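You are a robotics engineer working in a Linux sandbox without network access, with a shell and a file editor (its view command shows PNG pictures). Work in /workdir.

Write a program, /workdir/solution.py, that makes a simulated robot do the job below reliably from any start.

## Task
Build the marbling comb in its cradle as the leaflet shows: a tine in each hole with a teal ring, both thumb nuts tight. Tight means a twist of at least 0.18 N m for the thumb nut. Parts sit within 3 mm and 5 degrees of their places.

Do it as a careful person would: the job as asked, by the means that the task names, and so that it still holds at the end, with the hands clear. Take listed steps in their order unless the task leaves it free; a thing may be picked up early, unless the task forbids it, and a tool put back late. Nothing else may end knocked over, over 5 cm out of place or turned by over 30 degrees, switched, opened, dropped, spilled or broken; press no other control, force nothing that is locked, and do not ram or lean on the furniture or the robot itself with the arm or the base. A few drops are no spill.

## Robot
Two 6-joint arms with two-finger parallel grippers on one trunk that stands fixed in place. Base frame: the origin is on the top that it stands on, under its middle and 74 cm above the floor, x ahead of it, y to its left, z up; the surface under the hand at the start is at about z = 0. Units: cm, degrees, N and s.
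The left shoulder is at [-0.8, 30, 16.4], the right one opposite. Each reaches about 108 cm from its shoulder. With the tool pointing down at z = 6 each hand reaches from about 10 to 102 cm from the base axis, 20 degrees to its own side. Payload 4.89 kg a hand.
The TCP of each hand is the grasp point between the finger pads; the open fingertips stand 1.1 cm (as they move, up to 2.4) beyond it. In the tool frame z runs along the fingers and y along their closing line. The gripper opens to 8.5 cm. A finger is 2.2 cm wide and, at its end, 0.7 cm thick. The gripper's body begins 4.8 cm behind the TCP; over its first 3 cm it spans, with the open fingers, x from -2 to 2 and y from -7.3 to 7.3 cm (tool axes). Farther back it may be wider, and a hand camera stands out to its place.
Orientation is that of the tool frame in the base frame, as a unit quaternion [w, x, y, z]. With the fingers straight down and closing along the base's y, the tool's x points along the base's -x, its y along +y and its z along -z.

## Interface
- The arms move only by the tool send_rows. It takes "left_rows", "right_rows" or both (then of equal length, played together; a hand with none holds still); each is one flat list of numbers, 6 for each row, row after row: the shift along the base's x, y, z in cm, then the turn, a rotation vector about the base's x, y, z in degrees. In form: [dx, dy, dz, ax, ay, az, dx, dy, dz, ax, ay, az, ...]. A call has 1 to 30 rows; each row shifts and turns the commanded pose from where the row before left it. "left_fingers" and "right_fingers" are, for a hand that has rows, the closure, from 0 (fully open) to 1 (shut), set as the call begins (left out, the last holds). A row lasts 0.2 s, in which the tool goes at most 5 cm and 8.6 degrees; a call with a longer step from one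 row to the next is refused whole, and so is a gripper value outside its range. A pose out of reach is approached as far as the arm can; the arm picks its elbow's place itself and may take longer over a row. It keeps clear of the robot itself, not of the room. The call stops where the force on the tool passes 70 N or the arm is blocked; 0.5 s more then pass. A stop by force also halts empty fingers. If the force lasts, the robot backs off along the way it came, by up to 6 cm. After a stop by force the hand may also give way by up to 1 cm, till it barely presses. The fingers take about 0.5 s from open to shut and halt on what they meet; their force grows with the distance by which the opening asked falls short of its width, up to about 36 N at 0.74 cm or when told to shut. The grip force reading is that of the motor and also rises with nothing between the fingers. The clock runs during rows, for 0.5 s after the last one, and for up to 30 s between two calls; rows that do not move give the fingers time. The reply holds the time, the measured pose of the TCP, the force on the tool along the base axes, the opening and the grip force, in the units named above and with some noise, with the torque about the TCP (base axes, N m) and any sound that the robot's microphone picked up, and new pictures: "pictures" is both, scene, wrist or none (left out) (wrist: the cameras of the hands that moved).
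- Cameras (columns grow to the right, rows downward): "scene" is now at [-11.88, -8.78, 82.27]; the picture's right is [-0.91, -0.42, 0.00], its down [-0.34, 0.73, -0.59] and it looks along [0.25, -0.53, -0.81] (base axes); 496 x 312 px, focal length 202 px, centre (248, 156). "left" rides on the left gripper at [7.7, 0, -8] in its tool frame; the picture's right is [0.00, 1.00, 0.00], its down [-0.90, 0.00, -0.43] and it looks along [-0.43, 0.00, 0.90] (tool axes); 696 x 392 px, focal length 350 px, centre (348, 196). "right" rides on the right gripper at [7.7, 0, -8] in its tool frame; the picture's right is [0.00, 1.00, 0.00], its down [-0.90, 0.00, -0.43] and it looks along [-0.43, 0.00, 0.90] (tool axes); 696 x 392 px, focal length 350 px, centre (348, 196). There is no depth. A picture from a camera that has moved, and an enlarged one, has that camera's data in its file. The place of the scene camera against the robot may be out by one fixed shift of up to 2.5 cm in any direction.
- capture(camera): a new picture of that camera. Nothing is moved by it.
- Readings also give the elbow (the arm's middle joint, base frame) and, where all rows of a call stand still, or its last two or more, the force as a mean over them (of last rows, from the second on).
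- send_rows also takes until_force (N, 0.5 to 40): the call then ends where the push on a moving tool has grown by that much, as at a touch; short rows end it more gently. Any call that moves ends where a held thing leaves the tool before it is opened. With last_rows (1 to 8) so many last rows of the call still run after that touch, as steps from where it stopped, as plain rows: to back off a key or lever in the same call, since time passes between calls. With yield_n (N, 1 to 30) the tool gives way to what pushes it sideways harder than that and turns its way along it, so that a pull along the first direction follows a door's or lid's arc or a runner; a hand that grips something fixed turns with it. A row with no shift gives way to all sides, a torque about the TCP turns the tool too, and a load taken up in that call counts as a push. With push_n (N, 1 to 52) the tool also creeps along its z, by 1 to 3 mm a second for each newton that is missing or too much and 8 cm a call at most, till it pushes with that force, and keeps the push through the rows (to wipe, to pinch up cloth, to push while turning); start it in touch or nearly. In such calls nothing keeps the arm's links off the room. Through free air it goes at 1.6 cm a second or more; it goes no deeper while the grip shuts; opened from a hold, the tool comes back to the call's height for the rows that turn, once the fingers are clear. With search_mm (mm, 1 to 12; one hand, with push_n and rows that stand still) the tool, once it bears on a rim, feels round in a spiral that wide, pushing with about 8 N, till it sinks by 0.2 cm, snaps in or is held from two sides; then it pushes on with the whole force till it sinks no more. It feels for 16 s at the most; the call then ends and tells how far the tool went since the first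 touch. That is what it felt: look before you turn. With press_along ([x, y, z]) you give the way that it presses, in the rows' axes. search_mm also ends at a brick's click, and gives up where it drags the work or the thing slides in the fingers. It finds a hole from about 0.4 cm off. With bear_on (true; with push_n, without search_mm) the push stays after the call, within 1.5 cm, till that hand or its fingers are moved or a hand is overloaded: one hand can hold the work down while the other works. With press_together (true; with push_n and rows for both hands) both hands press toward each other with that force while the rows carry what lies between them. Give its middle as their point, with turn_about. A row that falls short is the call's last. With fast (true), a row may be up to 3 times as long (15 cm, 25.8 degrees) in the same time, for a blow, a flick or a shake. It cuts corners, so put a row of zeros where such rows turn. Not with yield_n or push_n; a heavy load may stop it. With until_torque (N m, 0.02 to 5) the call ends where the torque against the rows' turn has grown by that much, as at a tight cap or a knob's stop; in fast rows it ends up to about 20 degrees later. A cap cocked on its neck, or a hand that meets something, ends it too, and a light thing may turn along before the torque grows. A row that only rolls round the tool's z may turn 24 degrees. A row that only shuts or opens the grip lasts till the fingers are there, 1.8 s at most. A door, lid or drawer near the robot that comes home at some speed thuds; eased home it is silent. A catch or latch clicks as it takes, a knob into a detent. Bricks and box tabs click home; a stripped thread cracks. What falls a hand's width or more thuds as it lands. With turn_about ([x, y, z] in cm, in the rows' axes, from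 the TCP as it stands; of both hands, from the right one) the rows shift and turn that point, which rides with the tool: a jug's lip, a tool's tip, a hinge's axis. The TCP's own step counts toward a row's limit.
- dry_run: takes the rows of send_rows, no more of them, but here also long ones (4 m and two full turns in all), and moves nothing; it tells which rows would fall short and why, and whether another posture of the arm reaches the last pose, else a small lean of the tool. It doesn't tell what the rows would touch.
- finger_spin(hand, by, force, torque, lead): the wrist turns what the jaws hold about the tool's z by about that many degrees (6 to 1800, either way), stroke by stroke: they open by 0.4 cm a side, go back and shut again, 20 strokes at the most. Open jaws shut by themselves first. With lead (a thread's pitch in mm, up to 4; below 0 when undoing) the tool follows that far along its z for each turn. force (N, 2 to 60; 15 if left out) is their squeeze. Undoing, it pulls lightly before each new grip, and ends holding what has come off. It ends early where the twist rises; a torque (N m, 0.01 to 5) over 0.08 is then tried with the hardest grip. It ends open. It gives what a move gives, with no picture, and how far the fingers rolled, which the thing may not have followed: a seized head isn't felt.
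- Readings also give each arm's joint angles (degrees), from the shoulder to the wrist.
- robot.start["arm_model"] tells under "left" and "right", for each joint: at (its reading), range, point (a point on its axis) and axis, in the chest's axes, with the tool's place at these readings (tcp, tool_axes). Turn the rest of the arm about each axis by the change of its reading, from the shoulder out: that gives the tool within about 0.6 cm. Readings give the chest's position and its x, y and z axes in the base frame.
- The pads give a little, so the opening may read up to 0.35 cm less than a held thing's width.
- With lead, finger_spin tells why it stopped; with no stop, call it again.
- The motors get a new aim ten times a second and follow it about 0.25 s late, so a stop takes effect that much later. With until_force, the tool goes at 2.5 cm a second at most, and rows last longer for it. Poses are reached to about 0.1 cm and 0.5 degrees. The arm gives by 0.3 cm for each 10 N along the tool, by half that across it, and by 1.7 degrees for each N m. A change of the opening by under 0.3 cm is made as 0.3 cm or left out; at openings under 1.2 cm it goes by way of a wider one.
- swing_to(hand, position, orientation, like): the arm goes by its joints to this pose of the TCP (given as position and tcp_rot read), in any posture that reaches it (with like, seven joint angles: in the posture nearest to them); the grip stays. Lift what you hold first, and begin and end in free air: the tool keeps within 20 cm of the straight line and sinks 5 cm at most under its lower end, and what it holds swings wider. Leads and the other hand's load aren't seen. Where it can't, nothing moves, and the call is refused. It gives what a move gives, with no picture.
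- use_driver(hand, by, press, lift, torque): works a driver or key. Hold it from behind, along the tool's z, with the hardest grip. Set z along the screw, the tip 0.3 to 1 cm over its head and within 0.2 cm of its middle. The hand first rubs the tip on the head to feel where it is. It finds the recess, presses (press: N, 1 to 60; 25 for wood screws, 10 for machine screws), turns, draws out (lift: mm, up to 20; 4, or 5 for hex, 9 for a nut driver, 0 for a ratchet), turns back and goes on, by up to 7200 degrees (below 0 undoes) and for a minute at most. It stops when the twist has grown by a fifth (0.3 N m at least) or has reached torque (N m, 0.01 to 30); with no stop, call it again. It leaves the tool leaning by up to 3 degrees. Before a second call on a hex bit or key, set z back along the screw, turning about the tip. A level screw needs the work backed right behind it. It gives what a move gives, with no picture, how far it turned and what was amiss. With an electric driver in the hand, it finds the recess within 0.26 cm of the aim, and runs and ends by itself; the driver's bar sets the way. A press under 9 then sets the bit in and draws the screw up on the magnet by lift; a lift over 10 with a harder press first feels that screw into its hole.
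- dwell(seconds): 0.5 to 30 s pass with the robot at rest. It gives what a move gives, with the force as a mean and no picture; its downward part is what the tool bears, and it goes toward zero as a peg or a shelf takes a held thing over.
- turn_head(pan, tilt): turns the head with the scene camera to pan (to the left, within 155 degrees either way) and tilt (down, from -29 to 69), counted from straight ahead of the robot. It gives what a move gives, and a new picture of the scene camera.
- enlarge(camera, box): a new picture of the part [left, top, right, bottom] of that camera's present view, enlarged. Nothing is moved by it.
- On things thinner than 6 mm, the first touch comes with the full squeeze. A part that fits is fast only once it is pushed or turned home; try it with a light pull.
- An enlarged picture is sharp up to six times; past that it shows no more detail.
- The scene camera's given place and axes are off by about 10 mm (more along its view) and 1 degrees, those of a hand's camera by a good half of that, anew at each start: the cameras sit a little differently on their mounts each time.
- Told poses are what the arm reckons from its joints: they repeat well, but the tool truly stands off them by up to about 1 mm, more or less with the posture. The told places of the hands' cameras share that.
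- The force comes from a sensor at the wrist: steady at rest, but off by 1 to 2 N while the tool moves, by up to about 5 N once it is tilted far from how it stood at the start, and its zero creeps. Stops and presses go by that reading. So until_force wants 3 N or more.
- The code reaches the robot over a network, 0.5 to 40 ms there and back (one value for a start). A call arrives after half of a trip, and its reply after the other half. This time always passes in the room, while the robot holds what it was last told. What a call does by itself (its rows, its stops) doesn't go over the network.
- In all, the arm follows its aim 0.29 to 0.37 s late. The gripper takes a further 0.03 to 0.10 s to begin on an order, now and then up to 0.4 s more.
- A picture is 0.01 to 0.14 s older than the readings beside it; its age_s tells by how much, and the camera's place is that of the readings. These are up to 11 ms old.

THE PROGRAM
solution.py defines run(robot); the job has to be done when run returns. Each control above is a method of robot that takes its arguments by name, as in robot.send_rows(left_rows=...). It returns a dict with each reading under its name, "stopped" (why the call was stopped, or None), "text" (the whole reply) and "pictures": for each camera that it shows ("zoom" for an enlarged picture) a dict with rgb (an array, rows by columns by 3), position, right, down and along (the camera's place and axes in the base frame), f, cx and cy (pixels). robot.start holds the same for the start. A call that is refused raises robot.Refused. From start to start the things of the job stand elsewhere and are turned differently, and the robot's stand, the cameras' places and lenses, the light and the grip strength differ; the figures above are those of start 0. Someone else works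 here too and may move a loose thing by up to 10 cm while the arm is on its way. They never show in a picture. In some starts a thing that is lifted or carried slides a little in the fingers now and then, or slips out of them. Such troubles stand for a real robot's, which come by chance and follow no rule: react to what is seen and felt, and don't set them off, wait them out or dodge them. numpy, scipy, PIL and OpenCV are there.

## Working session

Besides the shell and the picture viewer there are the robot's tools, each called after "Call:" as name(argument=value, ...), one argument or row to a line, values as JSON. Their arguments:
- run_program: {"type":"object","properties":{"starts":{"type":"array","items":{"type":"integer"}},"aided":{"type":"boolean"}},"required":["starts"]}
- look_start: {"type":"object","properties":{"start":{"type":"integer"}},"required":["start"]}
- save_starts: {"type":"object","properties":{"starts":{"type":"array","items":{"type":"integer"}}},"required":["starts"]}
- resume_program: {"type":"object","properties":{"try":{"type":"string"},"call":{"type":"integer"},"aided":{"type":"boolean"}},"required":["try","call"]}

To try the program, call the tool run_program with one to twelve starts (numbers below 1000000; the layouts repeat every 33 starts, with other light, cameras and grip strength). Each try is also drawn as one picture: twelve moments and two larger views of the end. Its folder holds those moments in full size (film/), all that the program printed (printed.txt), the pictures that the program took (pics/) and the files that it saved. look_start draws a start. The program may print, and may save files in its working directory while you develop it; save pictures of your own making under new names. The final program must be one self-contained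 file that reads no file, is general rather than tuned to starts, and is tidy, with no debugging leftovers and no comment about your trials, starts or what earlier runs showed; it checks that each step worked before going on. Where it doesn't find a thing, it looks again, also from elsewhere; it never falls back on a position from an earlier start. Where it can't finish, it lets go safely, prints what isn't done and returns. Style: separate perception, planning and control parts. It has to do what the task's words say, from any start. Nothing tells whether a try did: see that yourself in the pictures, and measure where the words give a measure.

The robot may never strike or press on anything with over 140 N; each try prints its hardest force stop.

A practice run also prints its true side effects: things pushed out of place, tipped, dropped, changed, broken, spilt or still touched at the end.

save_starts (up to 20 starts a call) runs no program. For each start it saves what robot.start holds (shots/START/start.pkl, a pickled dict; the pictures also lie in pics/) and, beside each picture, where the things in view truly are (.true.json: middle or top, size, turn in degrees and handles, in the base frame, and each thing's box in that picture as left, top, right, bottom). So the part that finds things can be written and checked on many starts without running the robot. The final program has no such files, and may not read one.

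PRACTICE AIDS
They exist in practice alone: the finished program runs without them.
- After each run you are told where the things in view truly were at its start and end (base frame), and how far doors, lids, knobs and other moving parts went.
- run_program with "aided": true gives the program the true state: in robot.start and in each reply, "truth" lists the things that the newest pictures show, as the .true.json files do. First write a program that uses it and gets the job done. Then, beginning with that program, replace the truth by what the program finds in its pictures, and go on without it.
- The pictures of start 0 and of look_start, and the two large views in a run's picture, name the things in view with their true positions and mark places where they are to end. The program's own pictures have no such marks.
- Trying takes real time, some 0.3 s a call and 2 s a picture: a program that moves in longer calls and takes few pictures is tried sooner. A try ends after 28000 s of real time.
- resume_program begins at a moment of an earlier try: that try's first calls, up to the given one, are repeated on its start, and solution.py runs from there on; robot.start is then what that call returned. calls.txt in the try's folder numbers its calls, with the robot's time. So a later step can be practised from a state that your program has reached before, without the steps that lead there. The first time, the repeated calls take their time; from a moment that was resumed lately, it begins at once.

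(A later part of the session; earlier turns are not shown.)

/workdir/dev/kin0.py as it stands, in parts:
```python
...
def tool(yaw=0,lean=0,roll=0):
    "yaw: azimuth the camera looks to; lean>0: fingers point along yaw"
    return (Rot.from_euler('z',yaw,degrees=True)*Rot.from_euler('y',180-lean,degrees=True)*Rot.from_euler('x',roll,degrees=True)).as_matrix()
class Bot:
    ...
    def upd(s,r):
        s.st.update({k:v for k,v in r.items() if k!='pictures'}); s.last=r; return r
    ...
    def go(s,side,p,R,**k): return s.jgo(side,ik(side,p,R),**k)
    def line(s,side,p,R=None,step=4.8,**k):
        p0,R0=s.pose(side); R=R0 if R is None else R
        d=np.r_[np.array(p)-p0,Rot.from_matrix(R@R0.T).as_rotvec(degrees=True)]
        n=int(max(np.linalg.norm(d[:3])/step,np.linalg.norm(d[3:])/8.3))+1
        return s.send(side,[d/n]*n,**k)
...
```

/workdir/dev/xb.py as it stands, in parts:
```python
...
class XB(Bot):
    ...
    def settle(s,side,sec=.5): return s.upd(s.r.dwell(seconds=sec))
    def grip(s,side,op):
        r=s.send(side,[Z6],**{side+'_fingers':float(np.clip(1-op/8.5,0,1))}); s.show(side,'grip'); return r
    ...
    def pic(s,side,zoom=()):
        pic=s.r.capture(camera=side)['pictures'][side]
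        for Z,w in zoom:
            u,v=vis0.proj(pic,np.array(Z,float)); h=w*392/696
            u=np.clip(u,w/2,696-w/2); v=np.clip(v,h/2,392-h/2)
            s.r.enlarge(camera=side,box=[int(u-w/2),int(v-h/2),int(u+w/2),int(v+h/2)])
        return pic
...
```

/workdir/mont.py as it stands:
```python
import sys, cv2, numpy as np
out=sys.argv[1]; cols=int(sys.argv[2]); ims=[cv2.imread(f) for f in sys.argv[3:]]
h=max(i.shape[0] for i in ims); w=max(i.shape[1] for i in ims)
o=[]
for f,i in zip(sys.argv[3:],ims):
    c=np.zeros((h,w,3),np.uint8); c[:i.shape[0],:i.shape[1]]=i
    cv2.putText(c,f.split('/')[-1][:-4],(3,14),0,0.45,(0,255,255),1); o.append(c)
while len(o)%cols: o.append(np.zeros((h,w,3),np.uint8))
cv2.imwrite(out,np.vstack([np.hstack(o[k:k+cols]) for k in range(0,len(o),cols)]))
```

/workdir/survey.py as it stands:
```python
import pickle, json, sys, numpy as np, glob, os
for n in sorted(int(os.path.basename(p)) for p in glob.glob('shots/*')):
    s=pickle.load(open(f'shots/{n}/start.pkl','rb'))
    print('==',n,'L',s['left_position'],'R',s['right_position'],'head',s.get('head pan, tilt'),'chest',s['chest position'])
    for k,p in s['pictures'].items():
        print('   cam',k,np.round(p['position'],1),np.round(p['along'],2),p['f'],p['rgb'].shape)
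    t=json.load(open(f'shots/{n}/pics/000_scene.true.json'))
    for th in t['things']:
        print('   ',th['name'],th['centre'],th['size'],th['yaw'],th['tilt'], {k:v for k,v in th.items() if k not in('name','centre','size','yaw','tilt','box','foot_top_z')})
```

```bash
cd /workdir; P=runs/013_start22/pics; grep -v '^turn\|^grip' runs/013_start22/printed.txt | cut -c1-130 | head -20; python mont.py pics/m.png 4 $(ls $P/*.png | head -3) $(ls $P/*.png | tail -n 3)
```

```text
down           t= 228.9 p=[20.48, -30.69, 11.63] F=[0.1, 0.4, 1.6] T=[-0.04, 0.0, 0.0] op=2.55 g=21.9 stopped in row 17 (left hand
[([20.5, -41.1, 7.2], -90.0, 0), ([20.4, -41.1, 8.9], 90.0, 7), ([20.5, -30.7, 9.7], 129.0, 0)]
rest           t= 233.2 p=[20.43, -30.65, 11.64] F=[0.8, 4.8, -0.3] T=[0.04, 0.06, 0.02] op=2.55 g=21.6 
[([20.5, -41.1, 7.2], -90.0, 0), ([20.4, -41.1, 9.0], 90.0, 8), ([20.5, -30.7, 9.7], -26.0, 0)]
rest           t= 242.0 p=[20.41, -30.58, 11.53] F=[0.4, 6.3, 1.2] T=[0.01, 0.08, 0.02] op=2.41 g=21.8 
[([20.5, -41.1, 7.2], -90.0, 0), ([20.3, -41.1, 8.9], 90.0, 7), ([20.5, -30.7, 9.6], -175.0, 0)]
rest           t= 250.8 p=[20.41, -30.6, 11.46] F=[0.2, 6.6, 1.6] T=[0.07, 0.1, 0.02] op=2.59 g=21.3 
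[([20.5, -41.1, 7.2], -90.0, 0), ([20.3, -41.1, 8.9], 90.0, 7), ([20.5, -30.7, 9.6], 24.0, 0)]
rest           t= 259.6 p=[20.38, -30.62, 11.39] F=[0.3, 6.3, 1.3] T=[-0.05, 0.09, 0.03] op=2.41 g=21.4 
[([20.5, -41.1, 7.2], -90.0, 0), ([20.3, -41.1, 8.9], 90.0, 7), ([20.5, -30.7, 9.5], -132.0, 0)]
rest           t= 268.4 p=[20.4, -30.62, 11.29] F=[0.4, 5.3, 0.9] T=[0.07, 0.06, 0.02] op=2.59 g=21.7 
[([20.5, -41.1, 7.2], -90.0, 0), ([20.3, -41.1, 8.9], 90.0, 7), ([20.5, -30.7, 9.5], 68.0, 0)]
rest           t= 277.3 p=[20.41, -30.6, 11.2] F=[0.4, 5.4, 1.9] T=[0.03, 0.09, 0.03] op=2.41 g=22.0 
[([20.5, -41.1, 7.2], -90.0, 0), ([20.3, -41.1, 8.9], 90.0, 7), ([20.5, -30.7, 9.4], -88.0, 0)]
rest           t= 286.1 p=[20.42, -30.6, 11.12] F=[-0.1, 5.8, 1.6] T=[-0.03, 0.01, 0.02] op=2.55 g=22.0 
[([20.5, -41.1, 7.2], -90.0, 0), ([20.3, -41.1, 8.9], 90.0, 7), ([20.5, -30.7, 9.4], 112.0, 0)]
rest           t= 294.9 p=[20.39, -30.61, 11.07] F=[0.1, 6.0, 0.7] T=[-0.01, 0.05, 0.02] op=2.41 g=22.0 
[([20.5, -41.1, 7.2], -90.0, 0), ([20.3, -41.1, 8.9], 90.0, 7), ([20.5, -30.7, 9.3], -43.0, 0)]
rest           t= 303.7 p=[20.41, -30.61, 10.99] F=[0.3, 5.7, 1.2] T=[0.04, 0.07, 0.03] op=2.55 g=22.1 
[([20.5, -41.1, 7.2], -90.0, 0), ([20.3, -41.1, 8.9], 90.0, 7), ([20.5, -30.7, 9.3], 157.0, 0)]
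```

View /workdir/pics/m.png

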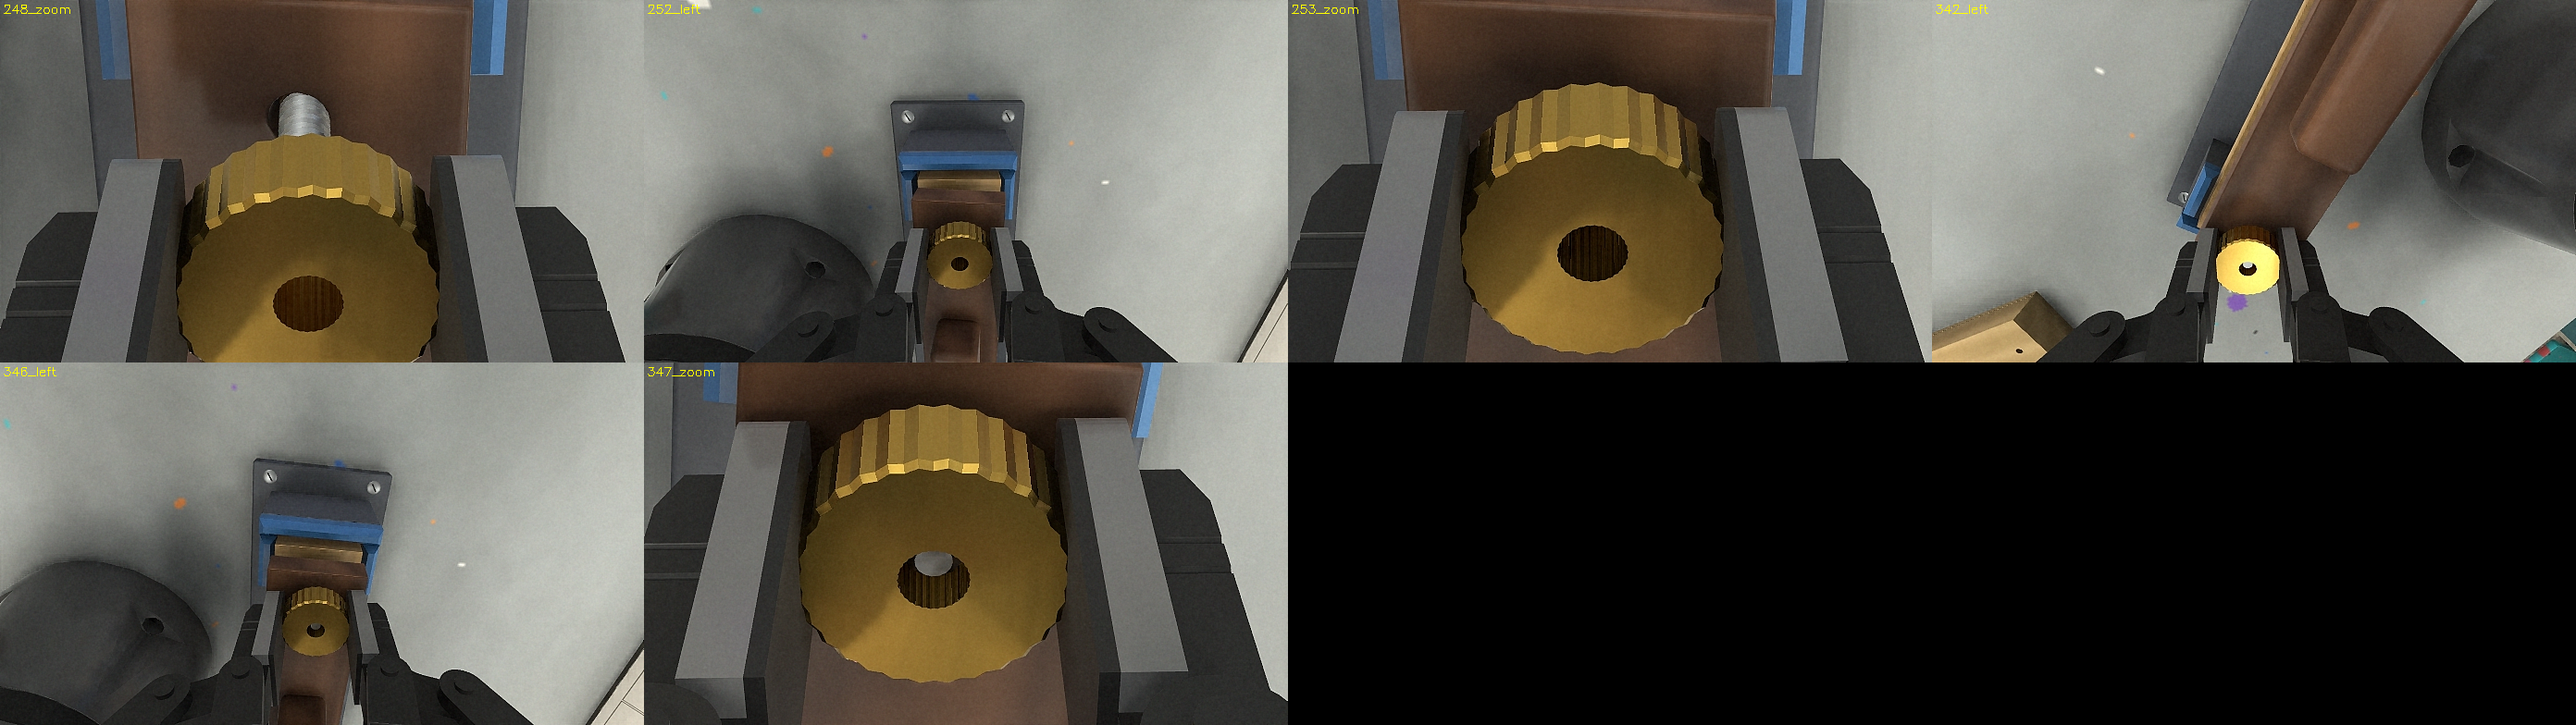

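```bash
cd /workdir; tail -2 runs/013_start22/calls.txt; cat > solution.py <<'EOF'
import sys; sys.path.insert(0,'/workdir/dev')
from xb import *
def run(robot):
    b=XB(robot); L,R='left','right'
    b.settle(L)
    S=np.array([20.47,-30.68,11.15])
    def nut(): 
        return [(t['centre'],t['yaw'],t['tilt']) for t in robot.capture(camera='left').get('truth',[]) if t['name'] in('thumb nut','comb spine','comb handle bar')]
    done=0
    for k in range(5):
        b.grip(L,3.6); b.line(L,S,tool(-90)); b.grip(L,0)
        for j in range(12):
            r=b.upd(robot.send_rows(left_rows=[0,0,0,0,0,-6]*2+[0]*12)); print(k,j,r['left_position'],r['left_ft_force'],r['left_ft_torque'],r['left_opening'],nut() if j%2 or done else '')
            if r['left_ft_torque'][2]>.2: done+=1
            if done>5: break
        if done>5: break
    print(r['text'])
    b.grip(L,3.6); print(nut())
    r=b.upd(robot.finger_spin(hand=L,by=90,force=30,torque=.3,lead=1)); print(r['text'])
    print(nut())
    b.line(L,S+[0,0,8],tool(-90));  b.go(L,[23,-41,20],tool(180)); b.settle(L); b.pic(L,[([20.55,-41,6],348)]); print(nut())
EOF
```

```text
302 335.9 s capture
303 335.9 s enlarge
```

Call:
resume_program(
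  try="013_start22",
  call=303,
  aided=true,
)

```text
start 22: the program ran to its end; ended at 484 s after 116 calls; force stops 0; side effects: none; picture: runs/014_start22/film.png
truly, at the start (base frame, cm): comb spine middle [33.7, -33.3, 2.4], turned -59.0 degrees; comb tine middle [35.1, -4.8, 3.3], turned -127.0 degrees; comb tine middle [32.6, -7.9, 3.3], turned -127.0 degrees; comb tine middle [30.0, -11.0, 3.3], turned -127.0 degrees; comb handle bar middle [35.1, -75.0, 1.8], turned 69.0 degrees; thumb nut middle [12.6, -9.2, 0.7], turned 84.0 degrees; tine holder middle [32.5, -7.8, 1.4], turned -129.0 degrees; walnut bow tie middle [34.0, 9.5, 0.7], turned 8.0 degrees; comb leaflet middle [56.4, -37.8, 13.3], turned -90.0 degrees; tine holder middle [16.8, -69.5, 1.4], turned -83.0 degrees
truly, at the end (base frame, cm): comb spine middle [20.5, -41.0, 7.2], turned -90.0 degrees; comb tine middle [30.3, -51.3, 0.4], turned 39.0 degrees; comb tine middle [21.4, -33.5, 4.3], turned -103.0 degrees; comb tine middle [21.4, -42.5, 4.3], turned -76.0 degrees; comb tine middle [16.4, -65.4, 3.3], turned -85.0 degrees; comb tine middle [16.7, -69.5, 3.3], turned -85.0 degrees; comb handle bar middle [20.3, -40.9, 9.5], turned 90.0 degrees; thumb nut middle [20.5, -30.6, 9.0], turned -31.0 degrees; thumb nut middle [33.6, -51.0, 0.7], turned 31.0 degrees; tine holder middle [16.8, -69.5, 1.4], turned -83.0 degrees; comb leaflet middle [56.4, -37.8, 13.3], turned -90.0 degrees; tine holder middle [32.5, -7.8, 1.4], turned -130.0 degrees
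-0.08, 0.02, -0.02] 2.41 [([20.5, -41.0, 7.2], -90.0, 0), ([20.4, -41.0, 9.4], 90.0, 5), ([20.5, -30.6, 9.0], 83.0, 0)]
4 10 [20.47, -30.59, 11.08] [0.2, 0.0, 0.6] [0.0, 0.02, 0.0] 2.41 
4 11 [20.47, -30.59, 11.08] [0.1, 0.0, 0.2] [0.03, 0.01, -0.02] 2.41 [([20.5, -41.0, 7.2], -90.0, 0), ([20.4, -41.0, 9.4], 90.0, 5), ([20.5, -30.6, 9.0], 59.0, 0)]
time: 454.4
left_position: [20.47, -30.59, 11.08]
left_tcp_rot: [0.0, 0.891, -0.454, -0.001]
left_ft_force: [0.1, 0.0, 0.2]
left_mean force: [0.29, -0.08, 0.27]
left_ft_torque: [0.03, 0.01, -0.02]
left_opening: 2.41
left_grip_force: 21.9
left_joint angles: [68.3, 38.4, 0.0, 73.2, 111.4, 90.0, -165.7]
left_elbow: [15.09, 17.19, 49.69]
right_position: [-33.73, -34.53, 36.6]
right_tcp_rot: [-0.001, 0.966, -0.259, 0.001]
right_ft_force: [0.6, -0.1, 0.1]
right_mean force: [0.38, 0.0, 0.12]
right_ft_torque: [0.0, 0.1, 0.0]
right_opening: 5.03
right_grip_force: 0.1
right_joint angles: [150.1, -14.8, 0.0, 99.9, 85.0, 90.1, 0.0]
right_elbow: [15.08, -48.01, 57.5]
left joints allow a turn about the tool's z of: [10.0, -340.0]
chest position: [0.01, 0.01, 16.4]
chest axes: [[1.0, 0.0, 0.0], [0.0, 1.0, 0.0], [0.0, 0.0, 1.0]]
grip           t= 455.5 p=[20.47, -30.59, 11.07] F=[0.4, -0.1, 0.2] T=[0.03, 0.06, -0.02] op=3.63 g=0.1 
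[([20.5, -41.0, 7.2], -90.0, 0), ([20.4, -41.0, 9.4], 90.0, 5), ([20.5, -30.6, 9.0], 59.0, 0)]
time: 476.2
left_position: [20.49, -30.59, 11.01]
left_tcp_rot: [0.0, 0.978, -0.206, -0.001]
left_ft_force: [-0.2, 0.6, 0.4]
left_mean force: [-0.1, 0.5, 0.47]
left_ft_torque: [-0.09, -0.04, 0.0]
left_opening: 3.66
left_grip_force: 0.0
left_joint angles: [68.3, 38.4, 0.0, 73.3, 111.7, 89.9, -135.6]
left_elbow: [15.09, 17.19, 49.69]
right_position: [-33.73, -34.53, 36.6]
right_tcp_rot: [-0.001, 0.966, -0.259, 0.001]
right_ft_force: [0.5, 0.0, 0.0]
right_mean force: [0.45, 0.08, 0.07]
right_ft_torque: [-0.02, 0.09, 0.0]
right_opening: 5.03
right_grip_force: 0.1
right_joint angles: [150.1, -14.8, 0.0, 99.9, 85.0, 90.1, 0.0]
right_elbow: [15.08, -48.01, 57.5]
chest position: [0.01, 0.01, 16.4]
chest axes: [[1.0, 0.0, 0.0], [0.0, 1.0, 0.0], [0.0, 0.0, 1.0]]
fingers rolled: 90.0
strokes: 2
[([20.5, -41.0, 7.2], -90.0, 0), ([20.3, -40.9, 9.5], 90.0, 6), ([20.5, -30.6, 9.0], -31.0, 0)]
jgo left [  69.3   54.5   31.    85.5   90.  -110.7] -> [  69.4   54.6   30.7   85.2   90.3 -110.8] 482.6
[([20.5, -41.0, 7.2], -90.0, 0), ([20.3, -40.9, 9.5], 90.0, 6), ([20.5, -30.6, 9.0], -31.0, 0), ([33.6, -51.0, 0.7], 31.0, 0)]
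```

```bash
cd /workdir; P=runs/014_start22/pics; grep  '^[0-4] [13579]' runs/014_start22/printed.txt | cut -c1-190 | awk 'NR%2==1' | head -20; python mont.py pics/m.png 2 $(ls $P/*.png | tail -n 3 | head -2)
```

```text
0 1 [20.49, -30.64, 11.09] [0.3, -0.1, 0.0] [0.03, 0.06, 0.0] 2.59 [([20.5, -41.0, 7.2], -90.0, 0), ([20.3, -41.1, 8.9], 90.0, 7), ([20.5, -30.6, 9.2], 23.0, 0), ([33.6, -51.0, 0.7], 31.0, 0
0 5 [20.48, -30.64, 11.07] [0.2, 0.3, 0.2] [-0.02, 0.02, -0.01] 2.59 [([20.5, -41.0, 7.2], -90.0, 0), ([20.3, -41.1, 8.9], 90.0, 7), ([20.5, -30.6, 9.2], -24.0, 0)]
0 9 [20.48, -30.63, 11.06] [0.3, 0.5, -0.4] [-0.06, 0.04, 0.0] 2.59 [([20.5, -41.0, 7.2], -90.0, 0), ([20.3, -41.1, 8.9], 90.0, 7), ([20.5, -30.6, 9.1], -72.0, 0)]
0 11 [20.47, -30.63, 11.08] [0.1, -0.1, 0.2] [0.07, 0.02, 0.01] 2.59 [([20.5, -41.0, 7.2], -90.0, 0), ([20.4, -41.1, 9.0], 90.0, 6), ([20.5, -30.6, 9.2], -96.0, 0)]
1 3 [20.44, -30.63, 11.08] [0.6, 0.3, 0.0] [-0.04, 0.09, 0.0] 2.55 [([20.5, -41.0, 7.2], -90.0, 0), ([20.4, -41.1, 9.0], 90.0, 5), ([20.5, -30.6, 9.1], -144.0, 0), ([33.6, -51.0, 0.7], 31.0,
1 7 [20.44, -30.63, 11.05] [0.1, 0.3, 0.7] [-0.03, 0.0, -0.01] 2.55 [([20.5, -41.0, 7.2], -90.0, 0), ([20.4, -41.1, 9.0], 90.0, 2), ([20.5, -30.6, 9.1], 168.0, 0)]
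1 10 [20.44, -30.62, 11.04] [-0.1, 0.3, 0.0] [-0.02, -0.02, 0.01] 2.55 
2 1 [20.44, -30.69, 11.11] [0.2, 0.3, 0.4] [-0.02, 0.05, 0.01] 2.48 [([20.5, -41.0, 7.2], -90.0, 0), ([20.5, -41.1, 9.0], 90.0, 1), ([20.5, -30.6, 9.1], 96.0, 0), ([33.6, -51.0, 0.7], 31.0, 
2 5 [20.42, -30.66, 11.1] [-0.1, 0.1, 0.6] [0.02, -0.01, 0.0] 2.48 [([20.5, -41.0, 7.2], -90.0, 0), ([20.4, -41.1, 9.1], 90.0, 2), ([20.5, -30.6, 9.1], 47.0, 0)]
2 9 [20.45, -30.63, 11.09] [0.6, 0.2, 0.3] [0.04, 0.01, 0.01] 2.48 [([20.5, -41.0, 7.2], -90.0, 0), ([20.4, -41.1, 9.1], 90.0, 2), ([20.5, -30.6, 9.1], -1.0, 0)]
2 11 [20.46, -30.62, 11.08] [0.2, -0.2, 0.3] [0.04, 0.0, 0.0] 2.48 [([20.5, -41.0, 7.2], -90.0, 0), ([20.4, -41.1, 9.1], 90.0, 2), ([20.5, -30.6, 9.1], -25.0, 0)]
3 3 [20.49, -30.62, 11.05] [-0.1, 0.2, 0.7] [-0.07, -0.04, 0.0] 2.44 [([20.5, -41.0, 7.2], -90.0, 0), ([20.4, -41.1, 9.2], 90.0, 3), ([20.5, -30.6, 9.0], -72.0, 0), ([33.6, -51.0, 0.7], 31.0
3 7 [20.5, -30.65, 11.04] [-0.4, 0.1, 0.6] [-0.06, -0.07, 0.01] 2.41 [([20.5, -41.0, 7.2], -90.0, 0), ([20.4, -41.1, 9.2], 90.0, 3), ([20.5, -30.6, 9.0], -120.0, 0)]
3 10 [20.5, -30.67, 11.07] [0.1, 0.2, 0.4] [0.04, 0.01, 0.0] 2.41 
4 1 [20.5, -30.63, 11.1] [-0.1, -0.1, 0.3] [0.01, -0.02, 0.01] 2.41 [([20.5, -41.0, 7.2], -90.0, 0), ([20.4, -41.0, 9.3], 90.0, 5), ([20.5, -30.6, 9.0], 178.0, 0), ([33.6, -51.0, 0.7], 31.0,
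4 5 [20.48, -30.61, 11.09] [0.1, 0.2, 0.1] [-0.02, 0.0, 0.0] 2.41 [([20.5, -41.0, 7.2], -90.0, 0), ([20.4, -41.0, 9.3], 90.0, 5), ([20.5, -30.6, 9.0], 131.0, 0)]
4 9 [20.46, -30.6, 11.08] [0.1, 0.8, 0.5] [-0.08, 0.02, -0.02] 2.41 [([20.5, -41.0, 7.2], -90.0, 0), ([20.4, -41.0, 9.4], 90.0, 5), ([20.5, -30.6, 9.0], 83.0, 0)]
4 11 [20.47, -30.59, 11.08] [0.1, 0.0, 0.2] [0.03, 0.01, -0.02] 2.41 [([20.5, -41.0, 7.2], -90.0, 0), ([20.4, -41.0, 9.4], 90.0, 5), ([20.5, -30.6, 9.0], 59.0, 0)]
```

View /workdir/pics/m.png

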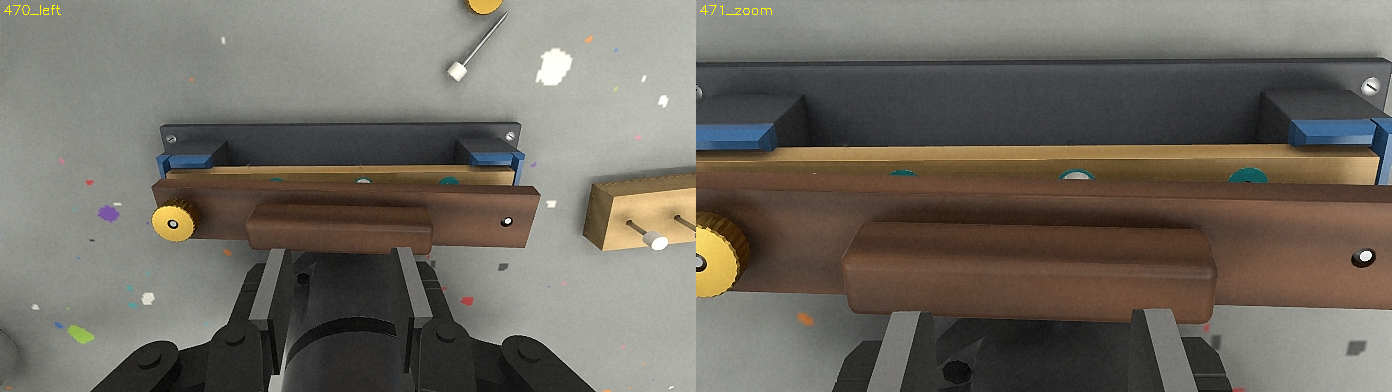

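```bash
cd /workdir; for r in 008 011 012 013 014; do d=$(ls -d runs/${r}_*); echo $d $(stat -c %y $d/solution.py | cut -c12-19) $(stat -c %y $d/printed.txt | cut -c12-19) $(stat -c %y $d/film.png | cut -c12-19); done; python mont.py pics/m.png 3 shots/1/pics/000_scene.png shots/4/pics/000_scene.png shots/22/pics/000_scene.png shots/23/pics/000_scene.png shots/23/pics/000_left.png shots/23/pics/000_right.png runs/006_start22/pics/081_left.png runs/006_start22/pics/084_left.png runs/006_start22/pics/089_left.png;  python survey.py | awk '/^== 23 /,/^== 24 /' | cut -c1-140
```

```text
runs/008_start22 02:05:52 02:07:07 00:00:00
runs/011_start22 02:15:42 02:17:40 00:00:00
runs/012_start22 02:18:58 02:24:24 00:00:00
runs/013_start22 02:25:51 02:30:21 00:00:00
runs/014_start22 02:31:44 02:40:42 00:00:00
== 23 L [35.19, 52.29, 34.88] R [38.81, 1.69, 36.58] head None chest [-0.01, -0.02, 16.4]
   cam scene [-138.2    6.4  156. ] [ 0.74  0.08 -0.67] 428.6 (312, 496, 3)
   cam right [31.   1.7 44.5] [ 0.43  0.   -0.9 ] 350.5 (392, 696, 3)
   cam left [27.4 52.2 43. ] [ 0.43  0.   -0.9 ] 350.5 (392, 696, 3)
    comb spine [32.2, 29.8, 2.4] [24.0, 4.0, 4.8] -39.0 0 {}
    comb tine [39.8, 47.7, 3.3] [1.2, 1.2, 5.8] -121.0 1 {}
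    comb tine [37.6, 44.3, 3.3] [1.2, 1.2, 5.8] -121.0 1 {}
    comb tine [35.5, 41.0, 3.3] [1.2, 1.2, 5.8] -121.0 1 {}
    comb handle bar [20.6, 9.8, 1.8] [24.0, 4.0, 3.6] 16.0 0 {}
    thumb nut [55.8, 34.9, 0.7] [2.6, 2.6, 1.4] -155.0 0 {}
    comb leaflet [40.9, 0.4, 13.3] [42.0, 19.3, 26.5] -130.0 0 {}
    tine holder [37.6, 44.4, 1.4] [11.6, 5.4, 2.8] -123.0 0 {}
    walnut bow tie [47.4, 58.0, 0.7] [2.0, 1.2, 1.4] -41.0 0 {}
    walnut bow tie [51.3, 54.1, 0.7] [2.0, 1.2, 1.4] -51.0 0 {}
    walnut bow tie [55.1, 50.2, 0.7] [2.0, 1.2, 1.4] -42.0 0 {}
    short frame bar [58.1, 60.9, 0.9] [12.4, 4.4, 1.8] -48.0 0 {}
    walnut bow tie [59.0, 46.3, 0.7] [2.0, 1.2, 1.4] -37.0 0 {}
== 24 L [56.1, -0.2, 30.67] R [34.93, -90.08, 28.17] head None chest [-0.01, -0.0, 16.4]
```

View /workdir/pics/m.png

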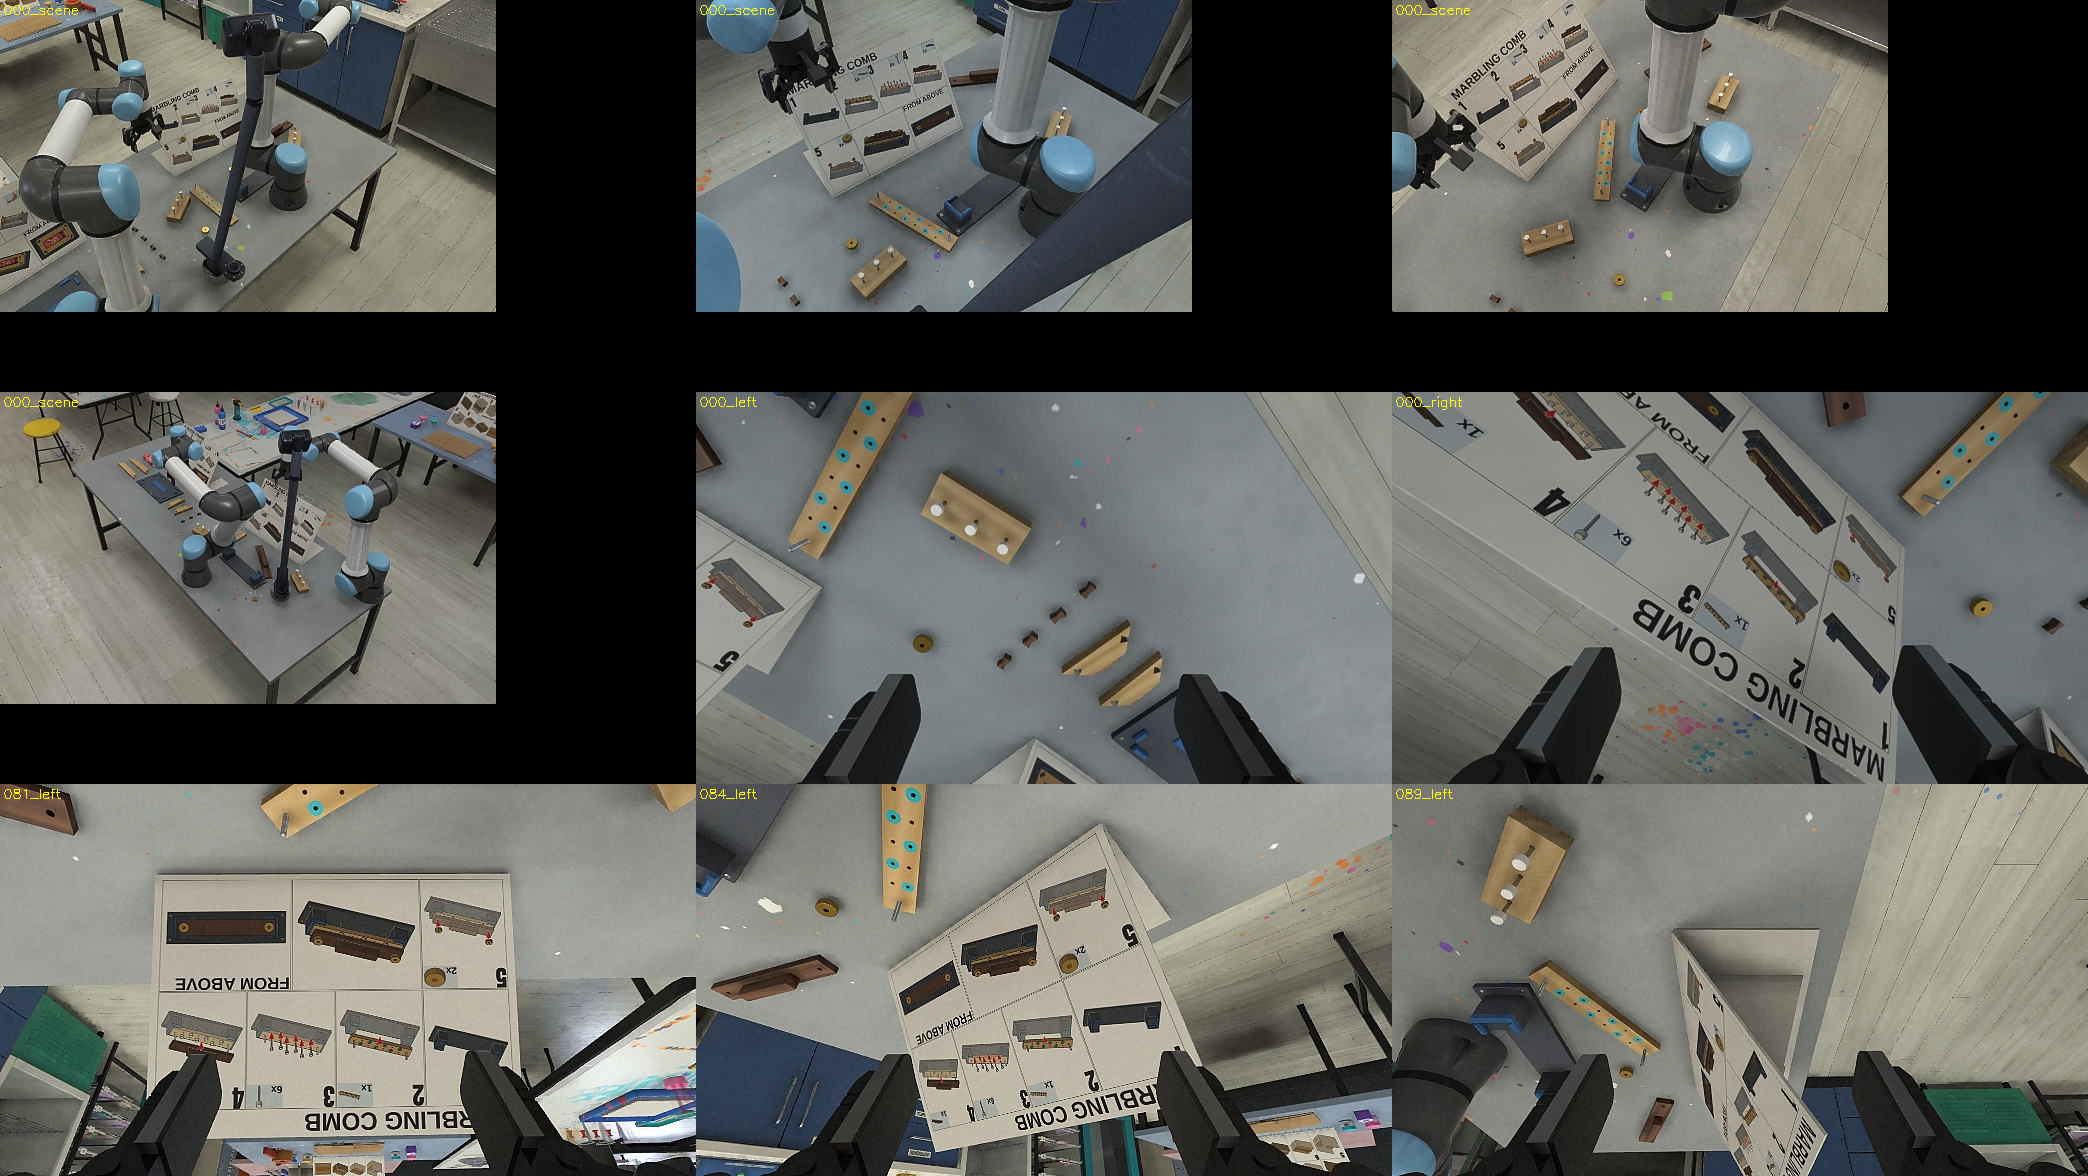

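```bash
cd /workdir; P=runs/006_start22/pics; Q=runs/005_start22/pics; python mont.py pics/m.png 3 $P/058_zoom.png $P/064_zoom.png $P/069_zoom.png $P/076_zoom.png $Q/020_zoom.png $Q/019_left.png $P/028_zoom.png $Q/015_zoom.png $P/110_left.png
```

```text
(no output)
```

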